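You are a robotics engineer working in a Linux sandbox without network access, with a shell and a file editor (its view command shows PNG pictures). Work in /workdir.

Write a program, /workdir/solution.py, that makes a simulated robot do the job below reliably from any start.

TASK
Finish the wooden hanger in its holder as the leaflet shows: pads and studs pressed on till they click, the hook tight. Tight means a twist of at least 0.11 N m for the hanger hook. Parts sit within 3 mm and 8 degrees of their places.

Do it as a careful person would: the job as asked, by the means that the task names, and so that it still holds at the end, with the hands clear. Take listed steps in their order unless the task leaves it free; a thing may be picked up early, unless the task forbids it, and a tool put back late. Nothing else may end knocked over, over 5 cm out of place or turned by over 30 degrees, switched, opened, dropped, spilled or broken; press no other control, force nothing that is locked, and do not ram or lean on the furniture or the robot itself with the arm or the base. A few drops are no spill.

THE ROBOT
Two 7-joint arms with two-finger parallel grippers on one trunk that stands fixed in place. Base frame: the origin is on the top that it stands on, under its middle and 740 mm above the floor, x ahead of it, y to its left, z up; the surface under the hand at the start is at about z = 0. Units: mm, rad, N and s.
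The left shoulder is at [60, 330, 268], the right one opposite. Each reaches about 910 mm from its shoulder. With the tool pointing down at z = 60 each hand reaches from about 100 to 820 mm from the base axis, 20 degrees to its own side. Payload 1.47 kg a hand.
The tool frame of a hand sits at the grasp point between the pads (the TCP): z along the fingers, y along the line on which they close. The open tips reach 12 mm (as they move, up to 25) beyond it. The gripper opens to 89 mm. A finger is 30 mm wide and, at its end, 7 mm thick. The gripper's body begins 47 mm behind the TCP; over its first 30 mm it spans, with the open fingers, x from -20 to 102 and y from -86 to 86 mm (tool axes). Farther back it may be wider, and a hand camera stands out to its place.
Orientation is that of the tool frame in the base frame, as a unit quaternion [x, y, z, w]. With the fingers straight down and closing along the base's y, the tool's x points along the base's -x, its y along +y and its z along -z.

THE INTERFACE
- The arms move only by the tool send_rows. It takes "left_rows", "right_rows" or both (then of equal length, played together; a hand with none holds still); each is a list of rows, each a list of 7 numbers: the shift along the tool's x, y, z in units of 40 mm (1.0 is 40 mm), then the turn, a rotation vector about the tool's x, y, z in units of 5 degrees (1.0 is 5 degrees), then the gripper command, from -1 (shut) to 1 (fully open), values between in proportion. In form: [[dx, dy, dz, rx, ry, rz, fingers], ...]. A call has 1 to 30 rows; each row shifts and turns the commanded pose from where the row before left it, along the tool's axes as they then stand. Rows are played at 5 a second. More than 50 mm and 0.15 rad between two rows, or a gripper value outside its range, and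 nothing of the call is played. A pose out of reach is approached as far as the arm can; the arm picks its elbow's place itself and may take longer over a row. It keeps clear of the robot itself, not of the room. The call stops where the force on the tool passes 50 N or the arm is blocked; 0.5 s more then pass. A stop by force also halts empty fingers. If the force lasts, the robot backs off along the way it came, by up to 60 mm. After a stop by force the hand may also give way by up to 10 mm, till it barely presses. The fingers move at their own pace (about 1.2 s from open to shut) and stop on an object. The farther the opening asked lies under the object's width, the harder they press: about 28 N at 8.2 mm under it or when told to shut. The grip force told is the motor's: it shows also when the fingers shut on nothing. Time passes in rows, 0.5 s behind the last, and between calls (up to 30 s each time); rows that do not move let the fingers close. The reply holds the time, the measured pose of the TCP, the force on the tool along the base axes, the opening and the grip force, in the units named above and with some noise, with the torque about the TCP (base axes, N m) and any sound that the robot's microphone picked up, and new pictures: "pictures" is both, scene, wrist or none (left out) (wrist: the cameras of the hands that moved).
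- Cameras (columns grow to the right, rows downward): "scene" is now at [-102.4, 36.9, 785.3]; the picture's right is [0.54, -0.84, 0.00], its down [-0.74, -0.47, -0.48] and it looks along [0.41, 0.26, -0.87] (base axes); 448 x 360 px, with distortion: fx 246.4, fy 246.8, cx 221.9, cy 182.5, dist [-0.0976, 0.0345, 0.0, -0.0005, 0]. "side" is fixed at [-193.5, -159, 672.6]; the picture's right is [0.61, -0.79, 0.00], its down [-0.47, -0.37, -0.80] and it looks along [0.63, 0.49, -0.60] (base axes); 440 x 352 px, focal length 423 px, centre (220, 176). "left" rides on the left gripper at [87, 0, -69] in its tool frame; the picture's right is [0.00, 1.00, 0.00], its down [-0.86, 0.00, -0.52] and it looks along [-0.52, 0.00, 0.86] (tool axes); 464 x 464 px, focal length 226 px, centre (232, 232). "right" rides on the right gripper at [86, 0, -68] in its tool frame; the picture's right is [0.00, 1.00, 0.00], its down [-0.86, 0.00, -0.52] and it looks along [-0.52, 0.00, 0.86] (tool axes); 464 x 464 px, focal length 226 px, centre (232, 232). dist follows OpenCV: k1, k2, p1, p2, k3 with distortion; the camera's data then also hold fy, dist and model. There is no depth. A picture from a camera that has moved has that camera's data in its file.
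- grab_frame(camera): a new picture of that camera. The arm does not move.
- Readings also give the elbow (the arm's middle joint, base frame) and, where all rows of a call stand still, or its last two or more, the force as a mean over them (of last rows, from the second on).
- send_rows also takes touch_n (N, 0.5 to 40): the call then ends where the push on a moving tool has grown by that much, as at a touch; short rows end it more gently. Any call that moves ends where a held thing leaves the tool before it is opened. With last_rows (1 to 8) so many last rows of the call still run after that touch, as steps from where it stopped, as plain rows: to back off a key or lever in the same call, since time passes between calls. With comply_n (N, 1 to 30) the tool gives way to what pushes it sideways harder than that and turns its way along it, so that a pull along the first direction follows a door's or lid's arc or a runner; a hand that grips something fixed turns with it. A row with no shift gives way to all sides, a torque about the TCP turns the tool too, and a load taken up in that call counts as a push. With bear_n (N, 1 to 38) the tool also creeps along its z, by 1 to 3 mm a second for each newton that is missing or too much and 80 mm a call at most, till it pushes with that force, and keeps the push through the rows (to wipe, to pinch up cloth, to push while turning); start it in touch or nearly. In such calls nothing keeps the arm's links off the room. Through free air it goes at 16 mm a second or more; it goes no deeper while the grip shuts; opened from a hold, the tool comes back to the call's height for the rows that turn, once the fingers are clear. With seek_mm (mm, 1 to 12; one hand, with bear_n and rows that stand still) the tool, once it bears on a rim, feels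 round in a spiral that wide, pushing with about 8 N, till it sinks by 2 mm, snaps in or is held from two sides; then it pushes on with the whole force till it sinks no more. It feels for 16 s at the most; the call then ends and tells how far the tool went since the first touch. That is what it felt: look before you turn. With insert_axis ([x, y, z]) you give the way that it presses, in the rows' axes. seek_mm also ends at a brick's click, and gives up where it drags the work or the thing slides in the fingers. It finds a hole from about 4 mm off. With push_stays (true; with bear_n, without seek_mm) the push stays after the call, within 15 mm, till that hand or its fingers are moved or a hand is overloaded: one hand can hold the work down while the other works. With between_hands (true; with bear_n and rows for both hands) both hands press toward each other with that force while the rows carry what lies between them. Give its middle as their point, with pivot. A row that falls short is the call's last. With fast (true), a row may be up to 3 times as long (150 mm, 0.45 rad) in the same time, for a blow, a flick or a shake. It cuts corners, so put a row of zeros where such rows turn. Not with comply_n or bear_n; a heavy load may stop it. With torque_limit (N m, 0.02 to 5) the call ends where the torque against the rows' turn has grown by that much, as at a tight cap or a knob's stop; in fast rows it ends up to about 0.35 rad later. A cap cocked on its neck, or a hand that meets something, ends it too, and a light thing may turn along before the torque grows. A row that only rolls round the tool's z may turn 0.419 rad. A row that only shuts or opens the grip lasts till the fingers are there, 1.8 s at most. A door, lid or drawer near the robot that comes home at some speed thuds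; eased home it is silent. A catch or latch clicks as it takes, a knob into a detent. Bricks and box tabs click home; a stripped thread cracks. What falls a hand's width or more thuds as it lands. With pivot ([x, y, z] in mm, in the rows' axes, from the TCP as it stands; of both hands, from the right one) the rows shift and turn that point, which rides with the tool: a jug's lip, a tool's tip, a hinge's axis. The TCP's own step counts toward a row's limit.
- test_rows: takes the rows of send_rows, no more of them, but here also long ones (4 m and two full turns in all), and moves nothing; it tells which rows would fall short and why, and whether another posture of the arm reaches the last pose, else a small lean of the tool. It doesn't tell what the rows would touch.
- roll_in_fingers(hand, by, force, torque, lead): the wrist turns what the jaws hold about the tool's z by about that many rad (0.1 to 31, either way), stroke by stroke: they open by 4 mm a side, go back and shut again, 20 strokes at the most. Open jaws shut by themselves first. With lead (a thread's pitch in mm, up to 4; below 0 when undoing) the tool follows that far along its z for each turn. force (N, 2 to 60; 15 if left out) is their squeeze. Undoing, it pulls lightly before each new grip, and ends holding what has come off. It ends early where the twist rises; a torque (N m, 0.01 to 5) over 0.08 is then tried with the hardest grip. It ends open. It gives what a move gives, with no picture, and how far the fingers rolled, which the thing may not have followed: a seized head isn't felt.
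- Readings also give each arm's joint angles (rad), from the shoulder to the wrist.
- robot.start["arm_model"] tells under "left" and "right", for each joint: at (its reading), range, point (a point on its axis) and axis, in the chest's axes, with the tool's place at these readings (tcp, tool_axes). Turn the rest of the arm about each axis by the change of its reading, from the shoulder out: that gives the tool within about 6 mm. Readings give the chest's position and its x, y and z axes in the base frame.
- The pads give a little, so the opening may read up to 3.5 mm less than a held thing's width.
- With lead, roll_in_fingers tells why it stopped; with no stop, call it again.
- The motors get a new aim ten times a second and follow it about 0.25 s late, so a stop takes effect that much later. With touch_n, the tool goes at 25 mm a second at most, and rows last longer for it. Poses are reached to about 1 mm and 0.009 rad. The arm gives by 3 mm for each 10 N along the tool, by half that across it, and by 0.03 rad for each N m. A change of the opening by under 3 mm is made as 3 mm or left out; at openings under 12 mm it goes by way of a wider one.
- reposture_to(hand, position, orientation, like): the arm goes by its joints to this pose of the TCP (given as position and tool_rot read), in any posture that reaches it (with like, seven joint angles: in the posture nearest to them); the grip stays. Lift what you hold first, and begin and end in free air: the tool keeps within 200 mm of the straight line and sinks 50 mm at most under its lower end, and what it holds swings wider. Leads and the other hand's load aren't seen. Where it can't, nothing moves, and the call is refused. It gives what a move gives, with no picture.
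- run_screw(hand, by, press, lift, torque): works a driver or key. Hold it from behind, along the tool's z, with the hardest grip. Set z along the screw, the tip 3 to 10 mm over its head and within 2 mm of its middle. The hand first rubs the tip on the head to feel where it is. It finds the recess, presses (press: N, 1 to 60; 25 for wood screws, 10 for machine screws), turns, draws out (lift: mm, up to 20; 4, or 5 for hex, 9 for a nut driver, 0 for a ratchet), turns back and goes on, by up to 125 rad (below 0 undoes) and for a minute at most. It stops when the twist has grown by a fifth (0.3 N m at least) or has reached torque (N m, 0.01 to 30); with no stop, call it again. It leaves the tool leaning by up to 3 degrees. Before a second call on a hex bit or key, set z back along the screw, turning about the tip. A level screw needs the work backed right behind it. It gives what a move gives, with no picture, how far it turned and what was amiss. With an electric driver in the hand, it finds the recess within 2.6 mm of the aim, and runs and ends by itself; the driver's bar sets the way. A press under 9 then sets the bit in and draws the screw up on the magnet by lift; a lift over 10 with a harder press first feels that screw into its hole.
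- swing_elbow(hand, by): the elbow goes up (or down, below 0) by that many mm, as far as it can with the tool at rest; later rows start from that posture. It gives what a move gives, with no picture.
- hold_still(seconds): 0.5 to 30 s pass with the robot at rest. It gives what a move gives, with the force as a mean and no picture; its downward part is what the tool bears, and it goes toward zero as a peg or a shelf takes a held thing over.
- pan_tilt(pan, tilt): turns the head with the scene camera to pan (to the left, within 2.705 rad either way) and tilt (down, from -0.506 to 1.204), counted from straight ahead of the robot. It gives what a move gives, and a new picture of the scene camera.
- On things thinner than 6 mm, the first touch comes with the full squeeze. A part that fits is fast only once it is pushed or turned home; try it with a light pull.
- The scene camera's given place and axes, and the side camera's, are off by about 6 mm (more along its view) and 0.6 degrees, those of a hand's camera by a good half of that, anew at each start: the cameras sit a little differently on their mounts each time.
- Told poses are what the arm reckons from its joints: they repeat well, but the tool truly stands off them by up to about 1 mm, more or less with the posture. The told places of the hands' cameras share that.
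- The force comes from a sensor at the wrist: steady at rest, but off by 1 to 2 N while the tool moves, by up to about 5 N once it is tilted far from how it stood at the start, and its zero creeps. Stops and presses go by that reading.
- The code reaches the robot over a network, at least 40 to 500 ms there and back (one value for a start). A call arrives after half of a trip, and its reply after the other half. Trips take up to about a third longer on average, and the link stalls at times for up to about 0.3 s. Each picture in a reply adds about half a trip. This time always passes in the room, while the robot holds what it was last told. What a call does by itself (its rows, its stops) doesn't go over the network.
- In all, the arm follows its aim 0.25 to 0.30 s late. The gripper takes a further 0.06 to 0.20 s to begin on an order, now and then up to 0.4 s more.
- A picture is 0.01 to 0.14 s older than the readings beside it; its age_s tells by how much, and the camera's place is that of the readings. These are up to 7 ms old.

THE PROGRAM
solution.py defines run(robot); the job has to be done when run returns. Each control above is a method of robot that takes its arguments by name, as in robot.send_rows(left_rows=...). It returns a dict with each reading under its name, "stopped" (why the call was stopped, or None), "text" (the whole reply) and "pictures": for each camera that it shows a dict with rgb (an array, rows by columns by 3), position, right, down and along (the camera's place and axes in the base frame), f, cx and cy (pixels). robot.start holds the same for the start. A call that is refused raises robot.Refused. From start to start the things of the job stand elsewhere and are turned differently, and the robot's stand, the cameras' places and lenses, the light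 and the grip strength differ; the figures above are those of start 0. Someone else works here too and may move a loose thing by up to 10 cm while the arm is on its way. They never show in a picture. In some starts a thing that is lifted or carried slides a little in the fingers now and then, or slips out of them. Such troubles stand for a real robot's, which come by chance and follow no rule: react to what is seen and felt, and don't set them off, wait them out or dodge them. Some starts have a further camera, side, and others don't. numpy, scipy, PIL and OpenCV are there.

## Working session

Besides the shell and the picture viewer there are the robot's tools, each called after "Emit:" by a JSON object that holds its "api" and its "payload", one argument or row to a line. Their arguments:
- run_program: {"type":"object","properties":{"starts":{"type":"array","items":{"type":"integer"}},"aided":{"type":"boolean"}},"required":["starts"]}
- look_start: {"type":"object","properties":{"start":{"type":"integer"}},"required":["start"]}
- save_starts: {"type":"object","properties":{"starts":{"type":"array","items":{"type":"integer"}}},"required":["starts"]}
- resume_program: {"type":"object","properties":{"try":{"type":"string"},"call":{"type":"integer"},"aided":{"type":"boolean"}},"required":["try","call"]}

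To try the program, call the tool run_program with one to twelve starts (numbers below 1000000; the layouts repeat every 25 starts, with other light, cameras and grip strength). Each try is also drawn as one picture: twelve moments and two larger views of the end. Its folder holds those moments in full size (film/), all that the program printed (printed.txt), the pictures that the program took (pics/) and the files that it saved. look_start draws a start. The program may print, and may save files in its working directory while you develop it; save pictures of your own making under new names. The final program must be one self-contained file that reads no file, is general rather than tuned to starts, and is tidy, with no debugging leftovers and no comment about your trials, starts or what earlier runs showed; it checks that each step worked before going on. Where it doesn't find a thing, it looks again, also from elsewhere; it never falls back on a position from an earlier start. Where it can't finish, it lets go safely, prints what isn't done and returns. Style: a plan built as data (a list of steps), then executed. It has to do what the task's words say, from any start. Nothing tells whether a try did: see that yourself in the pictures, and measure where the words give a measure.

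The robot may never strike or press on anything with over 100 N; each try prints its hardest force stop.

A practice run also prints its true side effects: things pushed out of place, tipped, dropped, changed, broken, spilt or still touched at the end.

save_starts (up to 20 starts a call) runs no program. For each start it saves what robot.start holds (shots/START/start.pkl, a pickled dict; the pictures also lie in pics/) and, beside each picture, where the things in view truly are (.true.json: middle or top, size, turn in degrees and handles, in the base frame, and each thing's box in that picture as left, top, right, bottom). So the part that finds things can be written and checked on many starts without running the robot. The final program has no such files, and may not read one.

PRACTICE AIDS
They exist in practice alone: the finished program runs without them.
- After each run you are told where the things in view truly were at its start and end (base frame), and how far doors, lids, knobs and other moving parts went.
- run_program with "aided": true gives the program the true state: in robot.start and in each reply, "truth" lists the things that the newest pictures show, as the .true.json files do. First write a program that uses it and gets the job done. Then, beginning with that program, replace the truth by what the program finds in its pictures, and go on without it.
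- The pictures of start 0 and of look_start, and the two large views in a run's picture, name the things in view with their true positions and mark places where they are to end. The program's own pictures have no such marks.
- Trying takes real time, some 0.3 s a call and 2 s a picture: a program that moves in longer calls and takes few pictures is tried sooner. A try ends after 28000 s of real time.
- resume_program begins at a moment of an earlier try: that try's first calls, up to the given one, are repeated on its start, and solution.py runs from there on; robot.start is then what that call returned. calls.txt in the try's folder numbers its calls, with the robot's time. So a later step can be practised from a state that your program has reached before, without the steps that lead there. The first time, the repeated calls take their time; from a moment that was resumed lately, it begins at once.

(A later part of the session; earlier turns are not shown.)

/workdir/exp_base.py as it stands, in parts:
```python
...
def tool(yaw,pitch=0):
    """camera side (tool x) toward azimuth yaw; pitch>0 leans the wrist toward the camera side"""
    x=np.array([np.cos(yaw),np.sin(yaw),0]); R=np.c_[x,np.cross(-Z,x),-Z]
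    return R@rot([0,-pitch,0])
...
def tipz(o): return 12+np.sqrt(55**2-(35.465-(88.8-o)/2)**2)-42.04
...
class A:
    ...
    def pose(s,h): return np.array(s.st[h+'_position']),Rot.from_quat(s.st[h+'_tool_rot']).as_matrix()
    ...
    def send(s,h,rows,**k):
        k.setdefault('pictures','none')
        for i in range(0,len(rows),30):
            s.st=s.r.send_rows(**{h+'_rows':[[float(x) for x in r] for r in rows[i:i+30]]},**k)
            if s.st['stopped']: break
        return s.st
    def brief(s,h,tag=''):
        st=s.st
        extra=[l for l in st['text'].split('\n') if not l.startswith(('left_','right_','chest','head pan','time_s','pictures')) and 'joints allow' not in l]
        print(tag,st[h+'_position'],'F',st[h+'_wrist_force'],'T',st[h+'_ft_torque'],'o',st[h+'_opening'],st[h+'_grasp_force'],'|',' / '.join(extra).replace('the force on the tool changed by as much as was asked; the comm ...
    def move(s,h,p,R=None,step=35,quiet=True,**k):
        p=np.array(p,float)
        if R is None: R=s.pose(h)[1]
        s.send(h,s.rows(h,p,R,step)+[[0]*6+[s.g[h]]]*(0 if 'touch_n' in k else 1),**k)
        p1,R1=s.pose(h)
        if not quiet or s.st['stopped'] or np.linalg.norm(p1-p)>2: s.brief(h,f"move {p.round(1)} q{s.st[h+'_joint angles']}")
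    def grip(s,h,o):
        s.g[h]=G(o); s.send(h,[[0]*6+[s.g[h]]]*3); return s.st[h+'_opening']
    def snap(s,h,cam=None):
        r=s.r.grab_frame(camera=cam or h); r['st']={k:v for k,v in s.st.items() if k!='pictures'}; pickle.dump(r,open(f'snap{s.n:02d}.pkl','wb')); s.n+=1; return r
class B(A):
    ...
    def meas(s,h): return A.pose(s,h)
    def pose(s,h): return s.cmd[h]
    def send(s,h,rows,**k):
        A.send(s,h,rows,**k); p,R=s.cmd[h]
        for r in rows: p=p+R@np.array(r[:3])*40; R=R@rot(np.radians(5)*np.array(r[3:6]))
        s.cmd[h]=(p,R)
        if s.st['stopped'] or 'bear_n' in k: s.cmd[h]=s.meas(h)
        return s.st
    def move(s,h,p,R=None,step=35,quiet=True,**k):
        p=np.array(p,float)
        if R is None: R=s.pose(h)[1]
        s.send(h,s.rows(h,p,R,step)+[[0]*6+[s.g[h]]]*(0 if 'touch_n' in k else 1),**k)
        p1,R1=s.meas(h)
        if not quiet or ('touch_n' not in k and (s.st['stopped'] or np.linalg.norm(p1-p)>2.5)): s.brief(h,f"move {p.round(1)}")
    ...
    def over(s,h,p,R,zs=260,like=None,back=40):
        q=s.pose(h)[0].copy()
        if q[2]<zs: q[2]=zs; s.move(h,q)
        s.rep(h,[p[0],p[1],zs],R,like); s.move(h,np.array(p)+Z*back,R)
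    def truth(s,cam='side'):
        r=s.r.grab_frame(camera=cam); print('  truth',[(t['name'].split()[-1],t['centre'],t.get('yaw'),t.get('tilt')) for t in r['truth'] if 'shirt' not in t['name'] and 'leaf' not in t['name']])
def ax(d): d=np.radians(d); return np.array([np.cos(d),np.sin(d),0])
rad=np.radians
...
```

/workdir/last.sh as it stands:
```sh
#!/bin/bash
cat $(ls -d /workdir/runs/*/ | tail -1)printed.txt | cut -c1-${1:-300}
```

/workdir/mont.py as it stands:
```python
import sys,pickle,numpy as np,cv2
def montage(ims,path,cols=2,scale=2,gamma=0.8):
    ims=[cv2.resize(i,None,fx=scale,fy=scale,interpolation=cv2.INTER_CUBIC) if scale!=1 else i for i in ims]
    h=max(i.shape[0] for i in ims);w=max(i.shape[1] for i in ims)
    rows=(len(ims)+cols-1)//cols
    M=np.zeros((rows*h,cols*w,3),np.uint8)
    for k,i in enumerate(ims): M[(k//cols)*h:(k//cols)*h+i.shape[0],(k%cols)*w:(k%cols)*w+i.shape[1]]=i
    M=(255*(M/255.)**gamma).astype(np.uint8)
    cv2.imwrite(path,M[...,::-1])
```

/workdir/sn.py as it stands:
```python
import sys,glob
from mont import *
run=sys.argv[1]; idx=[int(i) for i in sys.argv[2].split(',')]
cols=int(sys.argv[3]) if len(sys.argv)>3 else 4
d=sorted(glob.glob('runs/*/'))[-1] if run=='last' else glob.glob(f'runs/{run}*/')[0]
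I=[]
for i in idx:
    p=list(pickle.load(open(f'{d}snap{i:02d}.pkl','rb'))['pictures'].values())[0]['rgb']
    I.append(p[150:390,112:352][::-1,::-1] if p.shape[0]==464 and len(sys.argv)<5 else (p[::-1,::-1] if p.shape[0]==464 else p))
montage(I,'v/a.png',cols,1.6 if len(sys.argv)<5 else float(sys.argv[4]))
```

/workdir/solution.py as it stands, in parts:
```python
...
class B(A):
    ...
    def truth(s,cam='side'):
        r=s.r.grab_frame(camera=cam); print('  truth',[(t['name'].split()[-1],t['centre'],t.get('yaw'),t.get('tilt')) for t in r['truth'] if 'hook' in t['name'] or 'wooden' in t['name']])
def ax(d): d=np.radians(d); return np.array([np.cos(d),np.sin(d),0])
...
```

Emit:
{"api": "run_program", "payload": {
  "starts": [0],
  "aided": true
}}

```text
start 0: the program ran to its end; ended at 359 s after 252 calls; force stops 0; side effects: none; picture: runs/007_start0/film.png
truly, at the start (base frame, mm): size ring middle [333.0, 132.0, 8.0], turned -180.0 degrees; shoulder pad middle [246.0, 373.0, 15.0], turned -76.0 degrees; strap stud middle [205.0, 100.0, 8.0], turned 107.0 degrees; shoulder pad middle [333.0, 385.0, 15.0], turned -147.0 degrees; strap stud middle [294.0, 221.0, 8.0], turned -5.0 degrees; hanger hook middle [382.0, 224.0, 7.0], turned 137.0 degrees; small wooden hanger middle [448.0, 189.0, 75.0], turned -104.0 degrees; hanger leaflet middle [611.0, 125.0, 133.0], turned -111.0 degrees
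truly, at the end (base frame, mm): size ring middle [448.0, 189.0, 118.0], turned 166.0 degrees; shoulder pad middle [246.0, 373.0, 15.0], turned -76.0 degrees; strap stud middle [431.0, 124.0, 91.0], turned -21.0 degrees; shoulder pad middle [479.0, 309.0, 53.0], turned -104.0 degrees; strap stud middle [294.0, 221.0, 8.0], turned -5.0 degrees; hanger hook middle [301.0, 99.0, 41.0], turned -112.0 degrees; small wooden hanger middle [448.0, 189.0, 75.0], turned -104.0 degrees; hanger leaflet middle [611.0, 125.0, 133.0], turned -111.0 degrees; small blue t-shirt middle [330.0, -326.0, 24.0], its own corners (two of the hem, then the upper outer ends) [[319.0, -301.0, 2.0], [289.0, -247.0, 3.0], [311.0, -244.0, 4.0], [374.0, -383.0, 1.0]], the middle of its top edge [366.0, -212.0, 2.0], 26% lying open
97), ('hanger', [448.0, 190.0, 75.0], -104.0, 0)]
move [478.1 309.9 260. ] [475.2, 310.0, 244.8] F [-0.4, -0.3, -0.3] T [0.02, -0.05, 0.0] o 40.3 0.1 | 
rep [333.1, 132.4, 259.7] [0.867, -0.487, -0.204, 2.4, -0.101, 1.218, -2.424] None
ring [333.0, 132.2, 28.0] F [0.2, -0.1, -0.6] T [0.01, 0.04, 0.01] o 22.1 27.9 | 
rep [449.0, 189.6, 200.2] [0.857, -0.178, -0.49, 2.293, -0.099, 1.004, -2.96] None
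ring (0, 0) from 0.3 0.2 to 0.1 0.4 z -0.0 [0.3, 0.2, 2.0]
ring (1, 0) from 1.2 -0.2 to 0.8 0.1 z 15.5 [-0.1, 0.2, -0.4]
ring (2, 0) from 2.1 -0.1 to 2.1 0.5 z 16.5 [-0.1, 0.0, 0.0]
ring (-1, 0) from -0.7 -0.5 to -0.7 -0.6 z 15.9 [-0.2, -0.3, -0.2]
ring (-2, 0) from -2.6 -0.5 to -2.3 0.6 z 16.5 [-0.2, 0.4, 0.2]
ring (0, 1) from -0.1 0.3 to 0.0 0.6 z 15.7 [-0.3, -0.3, -0.4]
ring (0, 2) from -0.2 1.7 to -0.2 2.0 z 15.3 [-0.5, 0.1, -0.5]
ring down [447.6, 189.5, 137.8] F [0.1, -0.1, 1.1] T [0.0, -0.02, 0.0] o 22.1 28.0 | 
  truth [('ring', [448.0, 189.0, 118.0], 166.0, 0), ('pad', [246.0, 373.0, 15.0], -76.0, 0), ('stud', [432.0, 124.0, 91.0], -21.0, 0), ('pad', [478.0, 310.0, 53.0], -103.0, 0), ('stud', [294.0, 221.0, 8.0], -5.0, 89), ('hook', [382.0, 224.0, 7.0], 137.0, 97), ('hanger', [448.0, 189.0, 75.0], -104.0, 0)]
rep [355.2, 195.2, 260.0] [-0.063, -0.572, 0.405, 2.426, 0.227, 1.258, -2.108] None
hook grip [355.5, 195.7, 28.3] F [-0.3, -0.2, -0.3] T [0.02, -0.05, 0.0] o 22.1 28.3 | 
rep [230.4, 118.1, 100.2] [-0.12, -0.918, 1.1, 2.826, 0.925, 1.086, 2.063] None
  truth [('ring', [448.0, 189.0, 118.0], 166.0, 0), ('pad', [246.0, 373.0, 15.0], -76.0, 0), ('stud', [432.0, 124.0, 91.0], -21.0, 0), ('pad', [478.0, 310.0, 53.0], -103.0, 0), ('stud', [294.0, 221.0, 8.0], -5.0, 89), ('hook', [242.0, 81.0, 7.0], 18.0, 97), ('hanger', [448.0, 189.0, 75.0], -104.0, 0)]
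rep [239.1, 90.9, 150.1] [-1.107, -0.827, 2.005, 1.894, 0.188, 1.887, 2.461] None
hook grip 2 [239.0, 90.8, 26.8] F [0.0, -0.1, -0.1] T [0.04, 0.03, 0.02] o 16.0 27.7 | 
rep [317.7, 93.1, 160.2] [0.337, 0.169, 0.311, 2.054, 0.122, 1.508, 0.264] None
stand [317.91384237  93.4798946   28.38458113] [319.0, 93.5, 34.0] F [0.3, -0.4, 0.0] T [0.04, -0.02, -0.01] o 16.0 28.1 | stopped in row 3 (left hand): touch
  truth [('ring', [448.0, 189.0, 118.0], 166.0, 0), ('pad', [246.0, 373.0, 15.0], -76.0, 0), ('stud', [431.0, 124.0, 91.0], -21.0, 0), ('pad', [479.0, 309.0, 53.0], -104.0, 0), ('stud', [294.0, 221.0, 8.0], -5.0, 89), ('hook', [301.0, 99.0, 41.0], -112.0, 0), ('hanger', [448.0, 189.0, 75.0], -104.0, 0)]
```

```bash
cd /workdir; ./last.sh 400 | grep -v '^rep' | head -64; python3 sn.py last 0,2,3,4,6,7,8,9,10,11 5; tail -3 runs/007*/calls.txt
```

```text
stand [317.82259272  93.51310675  31.60911084] [317.8, 93.8, 32.4] F [0.0, 0.1, 0.4] T [0.04, 0.03, 0.0] o 16.0 28.3 | stopped in row 5 (left hand): touch
  truth [('ring', [333.0, 132.0, 8.0], -180.0, 0), ('pad', [246.0, 373.0, 15.0], -76.0, 0), ('stud', [301.0, 100.0, 13.0], -20.0, 0), ('pad', [333.0, 385.0, 15.0], -147.0, 0), ('stud', [294.0, 221.0, 8.0], -5.0, 89), ('hook', [382.0, 224.0, 7.0], 137.0, 97), ('hanger', [448.0, 189.0, 75.0], -104.0, 0)]
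stud grip2 [300.4, 99.7, 31.9] F [-0.2, 0.0, -0.1] T [0.0, -0.03, 0.0] o 15.7 27.6 | 
stud (0.7, 0) from 0.5 -0.5 to 0.6 0.5 z 8.3 [-0.2, 0.2, 0.5]
stud (1.4, 0) from 1.6 -0.2 to 1.4 -0.4 z 8.1 [0.1, -0.1, -0.3]
stud (2, 0) from 2.0 0.2 to 2.0 0.7 z 8.5 [-0.2, 0.2, 0.4]
stud (2.7, 0) from 2.9 -0.6 to 2.9 -0.0 z 8.7 [0.0, -0.1, 0.3]
stud (-0.7, 0) from -1.1 -1.1 to -0.8 -0.5 z 8.8 [-0.3, 0.0, 0.3]
stud (-1.4, 0) from -1.8 -0.1 to -1.5 0.7 z 8.8 [-0.1, -0.1, -0.3]
stud (-2, 0) from -1.5 -0.8 to -1.6 -0.2 z 8.7 [-0.2, -0.3, -0.3]
stud (-2.7, 0) from -3.0 -0.9 to -3.0 -1.0 z 8.6 [-0.4, 0.1, -0.5]
stud (0, 0.7) from 0.2 1.1 to 0.1 1.4 z 8.7 [-0.3, 0.0, 0.3]
stud (0, 1.4) from -0.2 1.0 to 0.3 1.4 z 8.2 [-0.4, -0.1, 0.6]
stud (0, 2) from -0.7 1.5 to -0.6 2.1 z 8.7 [-0.1, 0.1, 0.1]
stud (0, -0.7) from 0.1 -1.4 to 0.2 -0.5 z 1.0 [-0.1, 0.2, 0.3]
stud (0, -1.4) from 0.1 -2.0 to 0.2 -1.5 z 7.8 [-0.2, 0.1, 0.0]
stud (0, -2) from 0.4 -2.4 to 0.3 -2.2 z 8.6 [0.1, -0.1, -0.1]
seek [431.93638613 124.57236378 109.95205193] [431.6, 125.3, 109.3] F [-0.7, -0.8, 0.6] T [0.02, -0.02, 0.0] o 15.7 28.0 | the left tool went since the first touch: [-1.7, 3.5, -9.4] / heard: snap / stopped in row 3 (left hand): it sank and bears again, or is held from two sides; the commanded pose is now the measured one
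top [432.7, 124.2, 127.1] F [-0.3, -0.2, 0.7] T [-0.01, -0.04, 0.01] o 0.0 21.9 | stopped in row 5 (left hand): touch
bear 10 [433.2, 124.1, 126.9] F [-3.4, 1.2, 10.7] T [0.04, 0.06, 0.02] o 0.0 21.9 | 
bear 20 [433.4, 123.9, 126.9] F [-6.0, 4.3, 20.0] T [0.12, 0.1, 0.01] o 0.0 22.1 | 
bear 30 [433.9, 123.7, 126.8] F [-9.4, 5.7, 29.0] T [0.16, 0.18, 0.02] o 0.0 22.2 | 
move [431.9 124.6 170. ] [430.2, 125.4, 156.6] F [0.0, 0.1, -0.7] T [-0.02, 0.0, 0.0] o 0.0 20.5 | 
  truth [('ring', [333.0, 132.0, 8.0], -180.0, 0), ('pad', [246.0, 373.0, 15.0], -76.0, 0), ('stud', [432.0, 125.0, 91.0], -21.0, 0), ('pad', [333.0, 385.0, 15.0], -147.0, 0), ('stud', [294.0, 221.0, 8.0], -5.0, 89), ('hook', [382.0, 224.0, 7.0], 137.0, 97), ('hanger', [448.0, 190.0, 75.0], -104.0, 0)]
move [431.9 124.6 260. ] [430.1, 125.4, 246.8] F [-0.2, 0.0, -0.5] T [0.0, -0.02, 0.01] o 54.4 0.1 | 
pad (0.7, 0) from 0.6 -0.3 to 0.2 0.4 z 7.8 [-0.4, 0.0, -0.7]
pad (1.4, 0) from 1.7 -0.5 to 1.4 0.1 z 8.9 [0.0, -0.6, 0.0]
pad (2, 0) from 2.4 -0.7 to 2.7 0.0 z 8.9 [-0.3, 0.2, 0.7]
pad (2.7, 0) from 2.7 -0.6 to 2.7 0.1 z 8.6 [-0.2, -0.2, 0.1]
pad (-0.7, 0) from -0.7 -0.6 to -0.7 -0.5 z 1.0 [-0.2, -0.1, 0.0]
pad (-1.4, 0) from -1.9 0.1 to -1.4 0.1 z 8.1 [-0.3, -0.4, -0.4]
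pad (-2, 0) from -2.8 -0.4 to -1.8 0.5 z 8.2 [-0.4, 0.0, 0.1]
pad (-2.7, 0) from -2.7 -1.2 to -2.9 -0.6 z 8.9 [-0.2, -0.3, -0.2]
pad (0, 1) from -0.1 0.7 to -0.3 0.7 z 7.4 [0.0, 0.2, -0.4]
pad (0, 2) from 0.7 2.3 to 0.5 2.5 z 11.5 [-0.1, 0.0, 0.1]
pad (0, 3) from -0.1 3.1 to -0.2 3.1 z 11.6 [0.0, 0.1, 0.2]
pad (0, -1) from 0.0 -1.8 to -0.2 -0.9 z 1.0 [-0.2, 0.0, 0.3]
pad (0, -2) from -0.1 -2.6 to 0.5 -1.7 z 4.3 [1.1, -0.3, -0.4]
pad (0, -3) from -0.1 -3.8 to -0.4 -3.3 z 11.9 [-0.2, 0.1, 0.2]
bear 10 [478.7, 310.2, 71.0] F [-2.7, -0.4, 10.1] T [-0.01, 0.11, -0.03] o 36.0 28.0 | 
bear 15 [478.7, 310.3, 71.0] F [-5.0, 0.1, 14.5] T [-0.05, 0.19, -0.06] o 36.0 27.6 | 
bear 20 [478.9, 310.3, 71.0] F [-7.4, 0.1, 19.3] T [-0.04, 0.23, -0.11] o 36.0 27.4 | 
move [478.1 309.9 100.2] [477.0, 309.6, 90.7] F [0.2, 0.1, -0.5] T [-0.03, 0.03, 0.0] o 54.4 0.0 | 
top [477.9, 309.5, 93.4] F [0.0, 0.1, -0.3] T [-0.03, 0.0, 0.0] o 9.6 0.1 | stopped in row 2 (left hand): touch
bear 20 [478.1, 309.8, 92.2] F [-7.6, -0.2, 18.9] T [-0.06, 0.24, 0.03] o 8.0 3.9 | heard: snap
bear 30 [480.4, 309.2, 91.9] F [-9.1, -0.9, 29.5] T [0.0, 0.49, 0.04] o 11.5 3.2 | 
move [478.1 309.9 130.2] [474.8, 310.3, 115.3] F [-0.2, 0.0, -0.2] T [-0.01, -0.02, 0.0] o 10.4 0.1 | 
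  truth [('ring', [333.0, 132.0, 8.0], -180.0, 0), ('pad', [246.0, 373.0, 15.0], -76.0, 0), ('stud', [432.0, 125.0, 91.0], -21.0, 0), ('pad', [479.0, 310.0, 53.0], -104.0, 0), ('stud', [294.0, 221.0, 8.0], -5.0, 89), ('hook', [382.0, 224.0, 7.0], 137.0, 97), ('hanger', [448.0, 190.0, 75.0], -104.0, 0)]
move [478.1 309.9 260. ] [475.2, 310.0, 244.8] F [-0.4, -0.3, -0.3] T [0.02, -0.05, 0.0] o 40.3 0.1 | 
ring [333.0, 132.2, 28.0] F [0.2, -0.1, -0.6] T [0.01, 0.04, 0.01] o 22.1 27.9 | 
ring (0, 0) from 0.3 0.2 to 0.1 0.4 z -0.0 [0.3, 0.2, 2.0]
ring (1, 0) from 1.2 -0.2 to 0.8 0.1 z 15.5 [-0.1, 0.2, -0.4]
ring (2, 0) from 2.1 -0.1 to 2.1 0.5 z 16.5 [-0.1, 0.0, 0.0]
ring (-1, 0) from -0.7 -0.5 to -0.7 -0.6 z 15.9 [-0.2, -0.3, -0.2]
ring (-2, 0) from -2.6 -0.5 to -2.3 0.6 z 16.5 [-0.2, 0.4, 0.2]
ring (0, 1) from -0.1 0.3 to 0.0 0.6 z 15.7 [-0.3, -0.3, -0.4]
ring (0, 2) from -0.2 1.7 to -0.2 2.0 z 15.3 [-0.5, 0.1, -0.5]
ring down [447.6, 189.5, 137.8] F [0.1, -0.1, 1.1] T [0.0, -0.02, 0.0] o 22.1 28.0 | 
  truth [('ring', [448.0, 189.0, 118.0], 166.0, 0), ('pad', [246.0, 373.0, 15.0], -76.0, 0), ('stud', [432.0, 124.0, 91.0], -21.0, 0), ('pad', [478.0, 310.0, 53.0], -103.0, 0), ('stud', [294.0, 221.0, 8.0], -5.0, 89), ('hook', [382.0, 224.0, 7.0], 137.0, 97), ('hanger', [448.0, 189.0, 75.0], -104.0, 0)]
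hook grip [355.5, 195.7, 28.3] F [-0.3, -0.2, -0.3] T [0.02, -0.05, 0.0] o 22.1 28.3 | 
  truth [('ring', [448.0, 189.0, 118.0], 166.0, 0), ('pad', [246.0, 373.0, 15.0], -76.0, 0), ('stud', [432.0, 124.0, 91.0], -21.0, 0), ('pad', [478.0, 310.0, 53.0], -103.0, 0), ('stud', [294.0, 221.0, 8.0], -5.0, 89), ('hook', [242.0, 81.0, 7.0], 18.0, 97), ('hanger', [448.0, 189.0, 75.0], -104.0, 0)]
hook grip 2 [239.0, 90.8, 26.8] F [0.0, -0.1, -0.1] T [0.04, 0.03, 0.02] o 16.0 27.7 | 
stand [317.91384237  93.4798946   28.38458113] [319.0, 93.5, 34.0] F [0.3, -0.4, 0.0] T [0.04, -0.02, -0.01] o 16.0 28.1 | stopped in row 3 (left hand): touch
  truth [('ring', [448.0, 189.0, 118.0], 166.0, 0), ('pad', [246.0, 373.0, 15.0], -76.0, 0), ('stud', [431.0, 124.0, 91.0], -21.0, 0), ('pad', [479.0, 309.0, 53.0], -104.0, 0), ('stud', [294.0, 221.0, 8.0], -5.0, 89), ('hook', [301.0, 99.0, 41.0], -112.0, 0), ('hanger', [448.0, 189.0, 75.0], -104.0, 0)]
250 357.4 s grab_frame
251 358.9 s send_rows
252 359.0 s grab_frame
```

View /workdir/v/a.png

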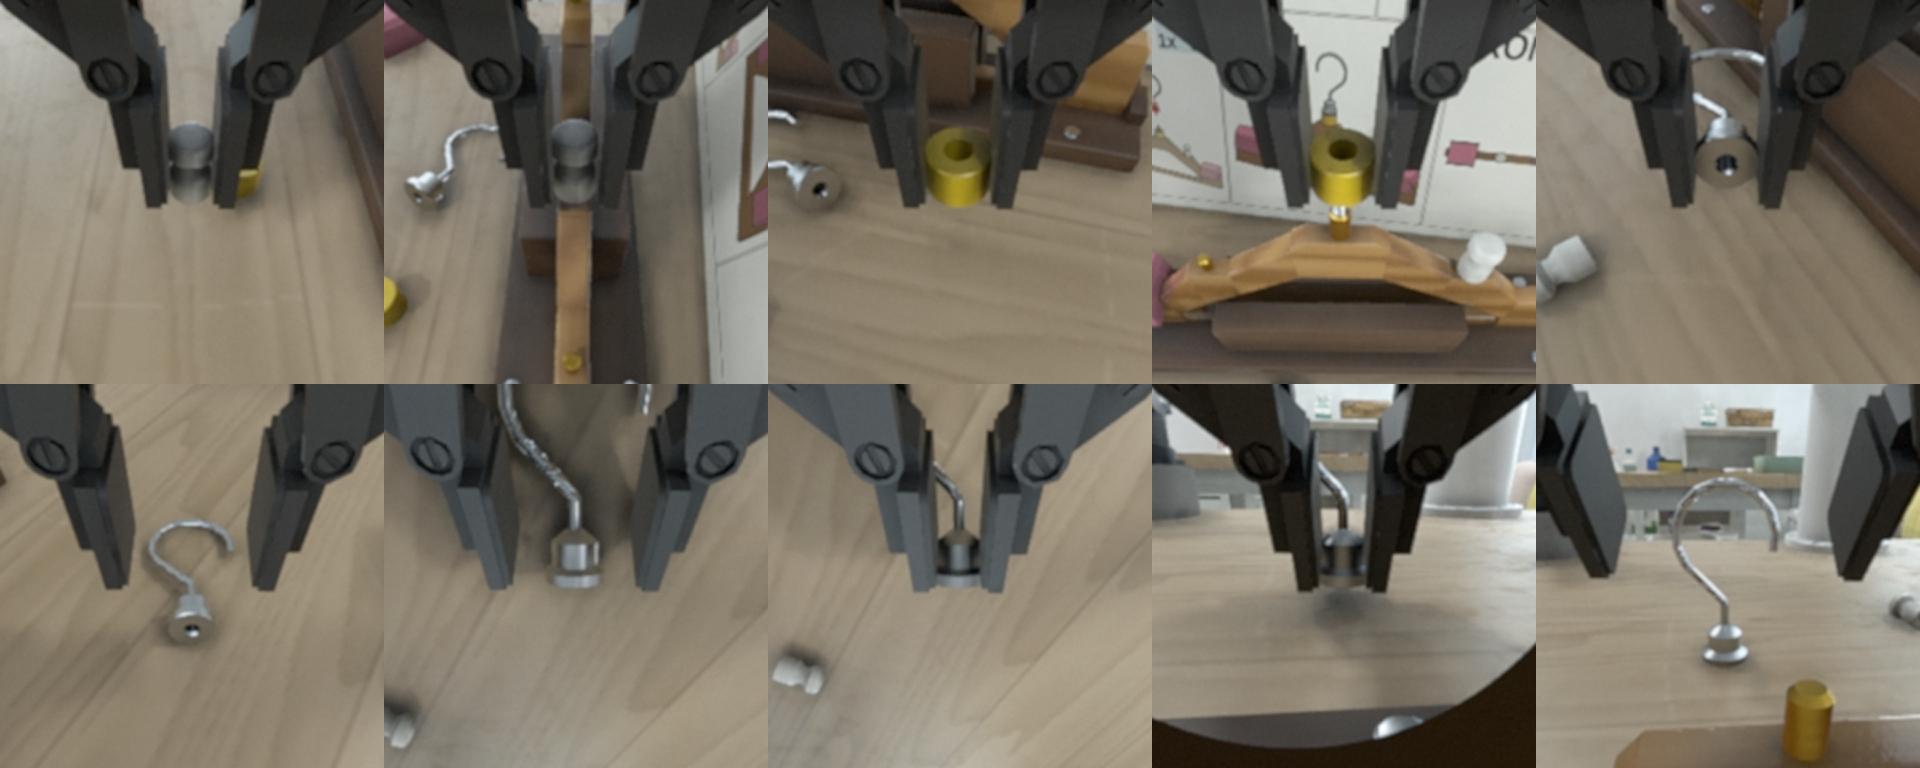

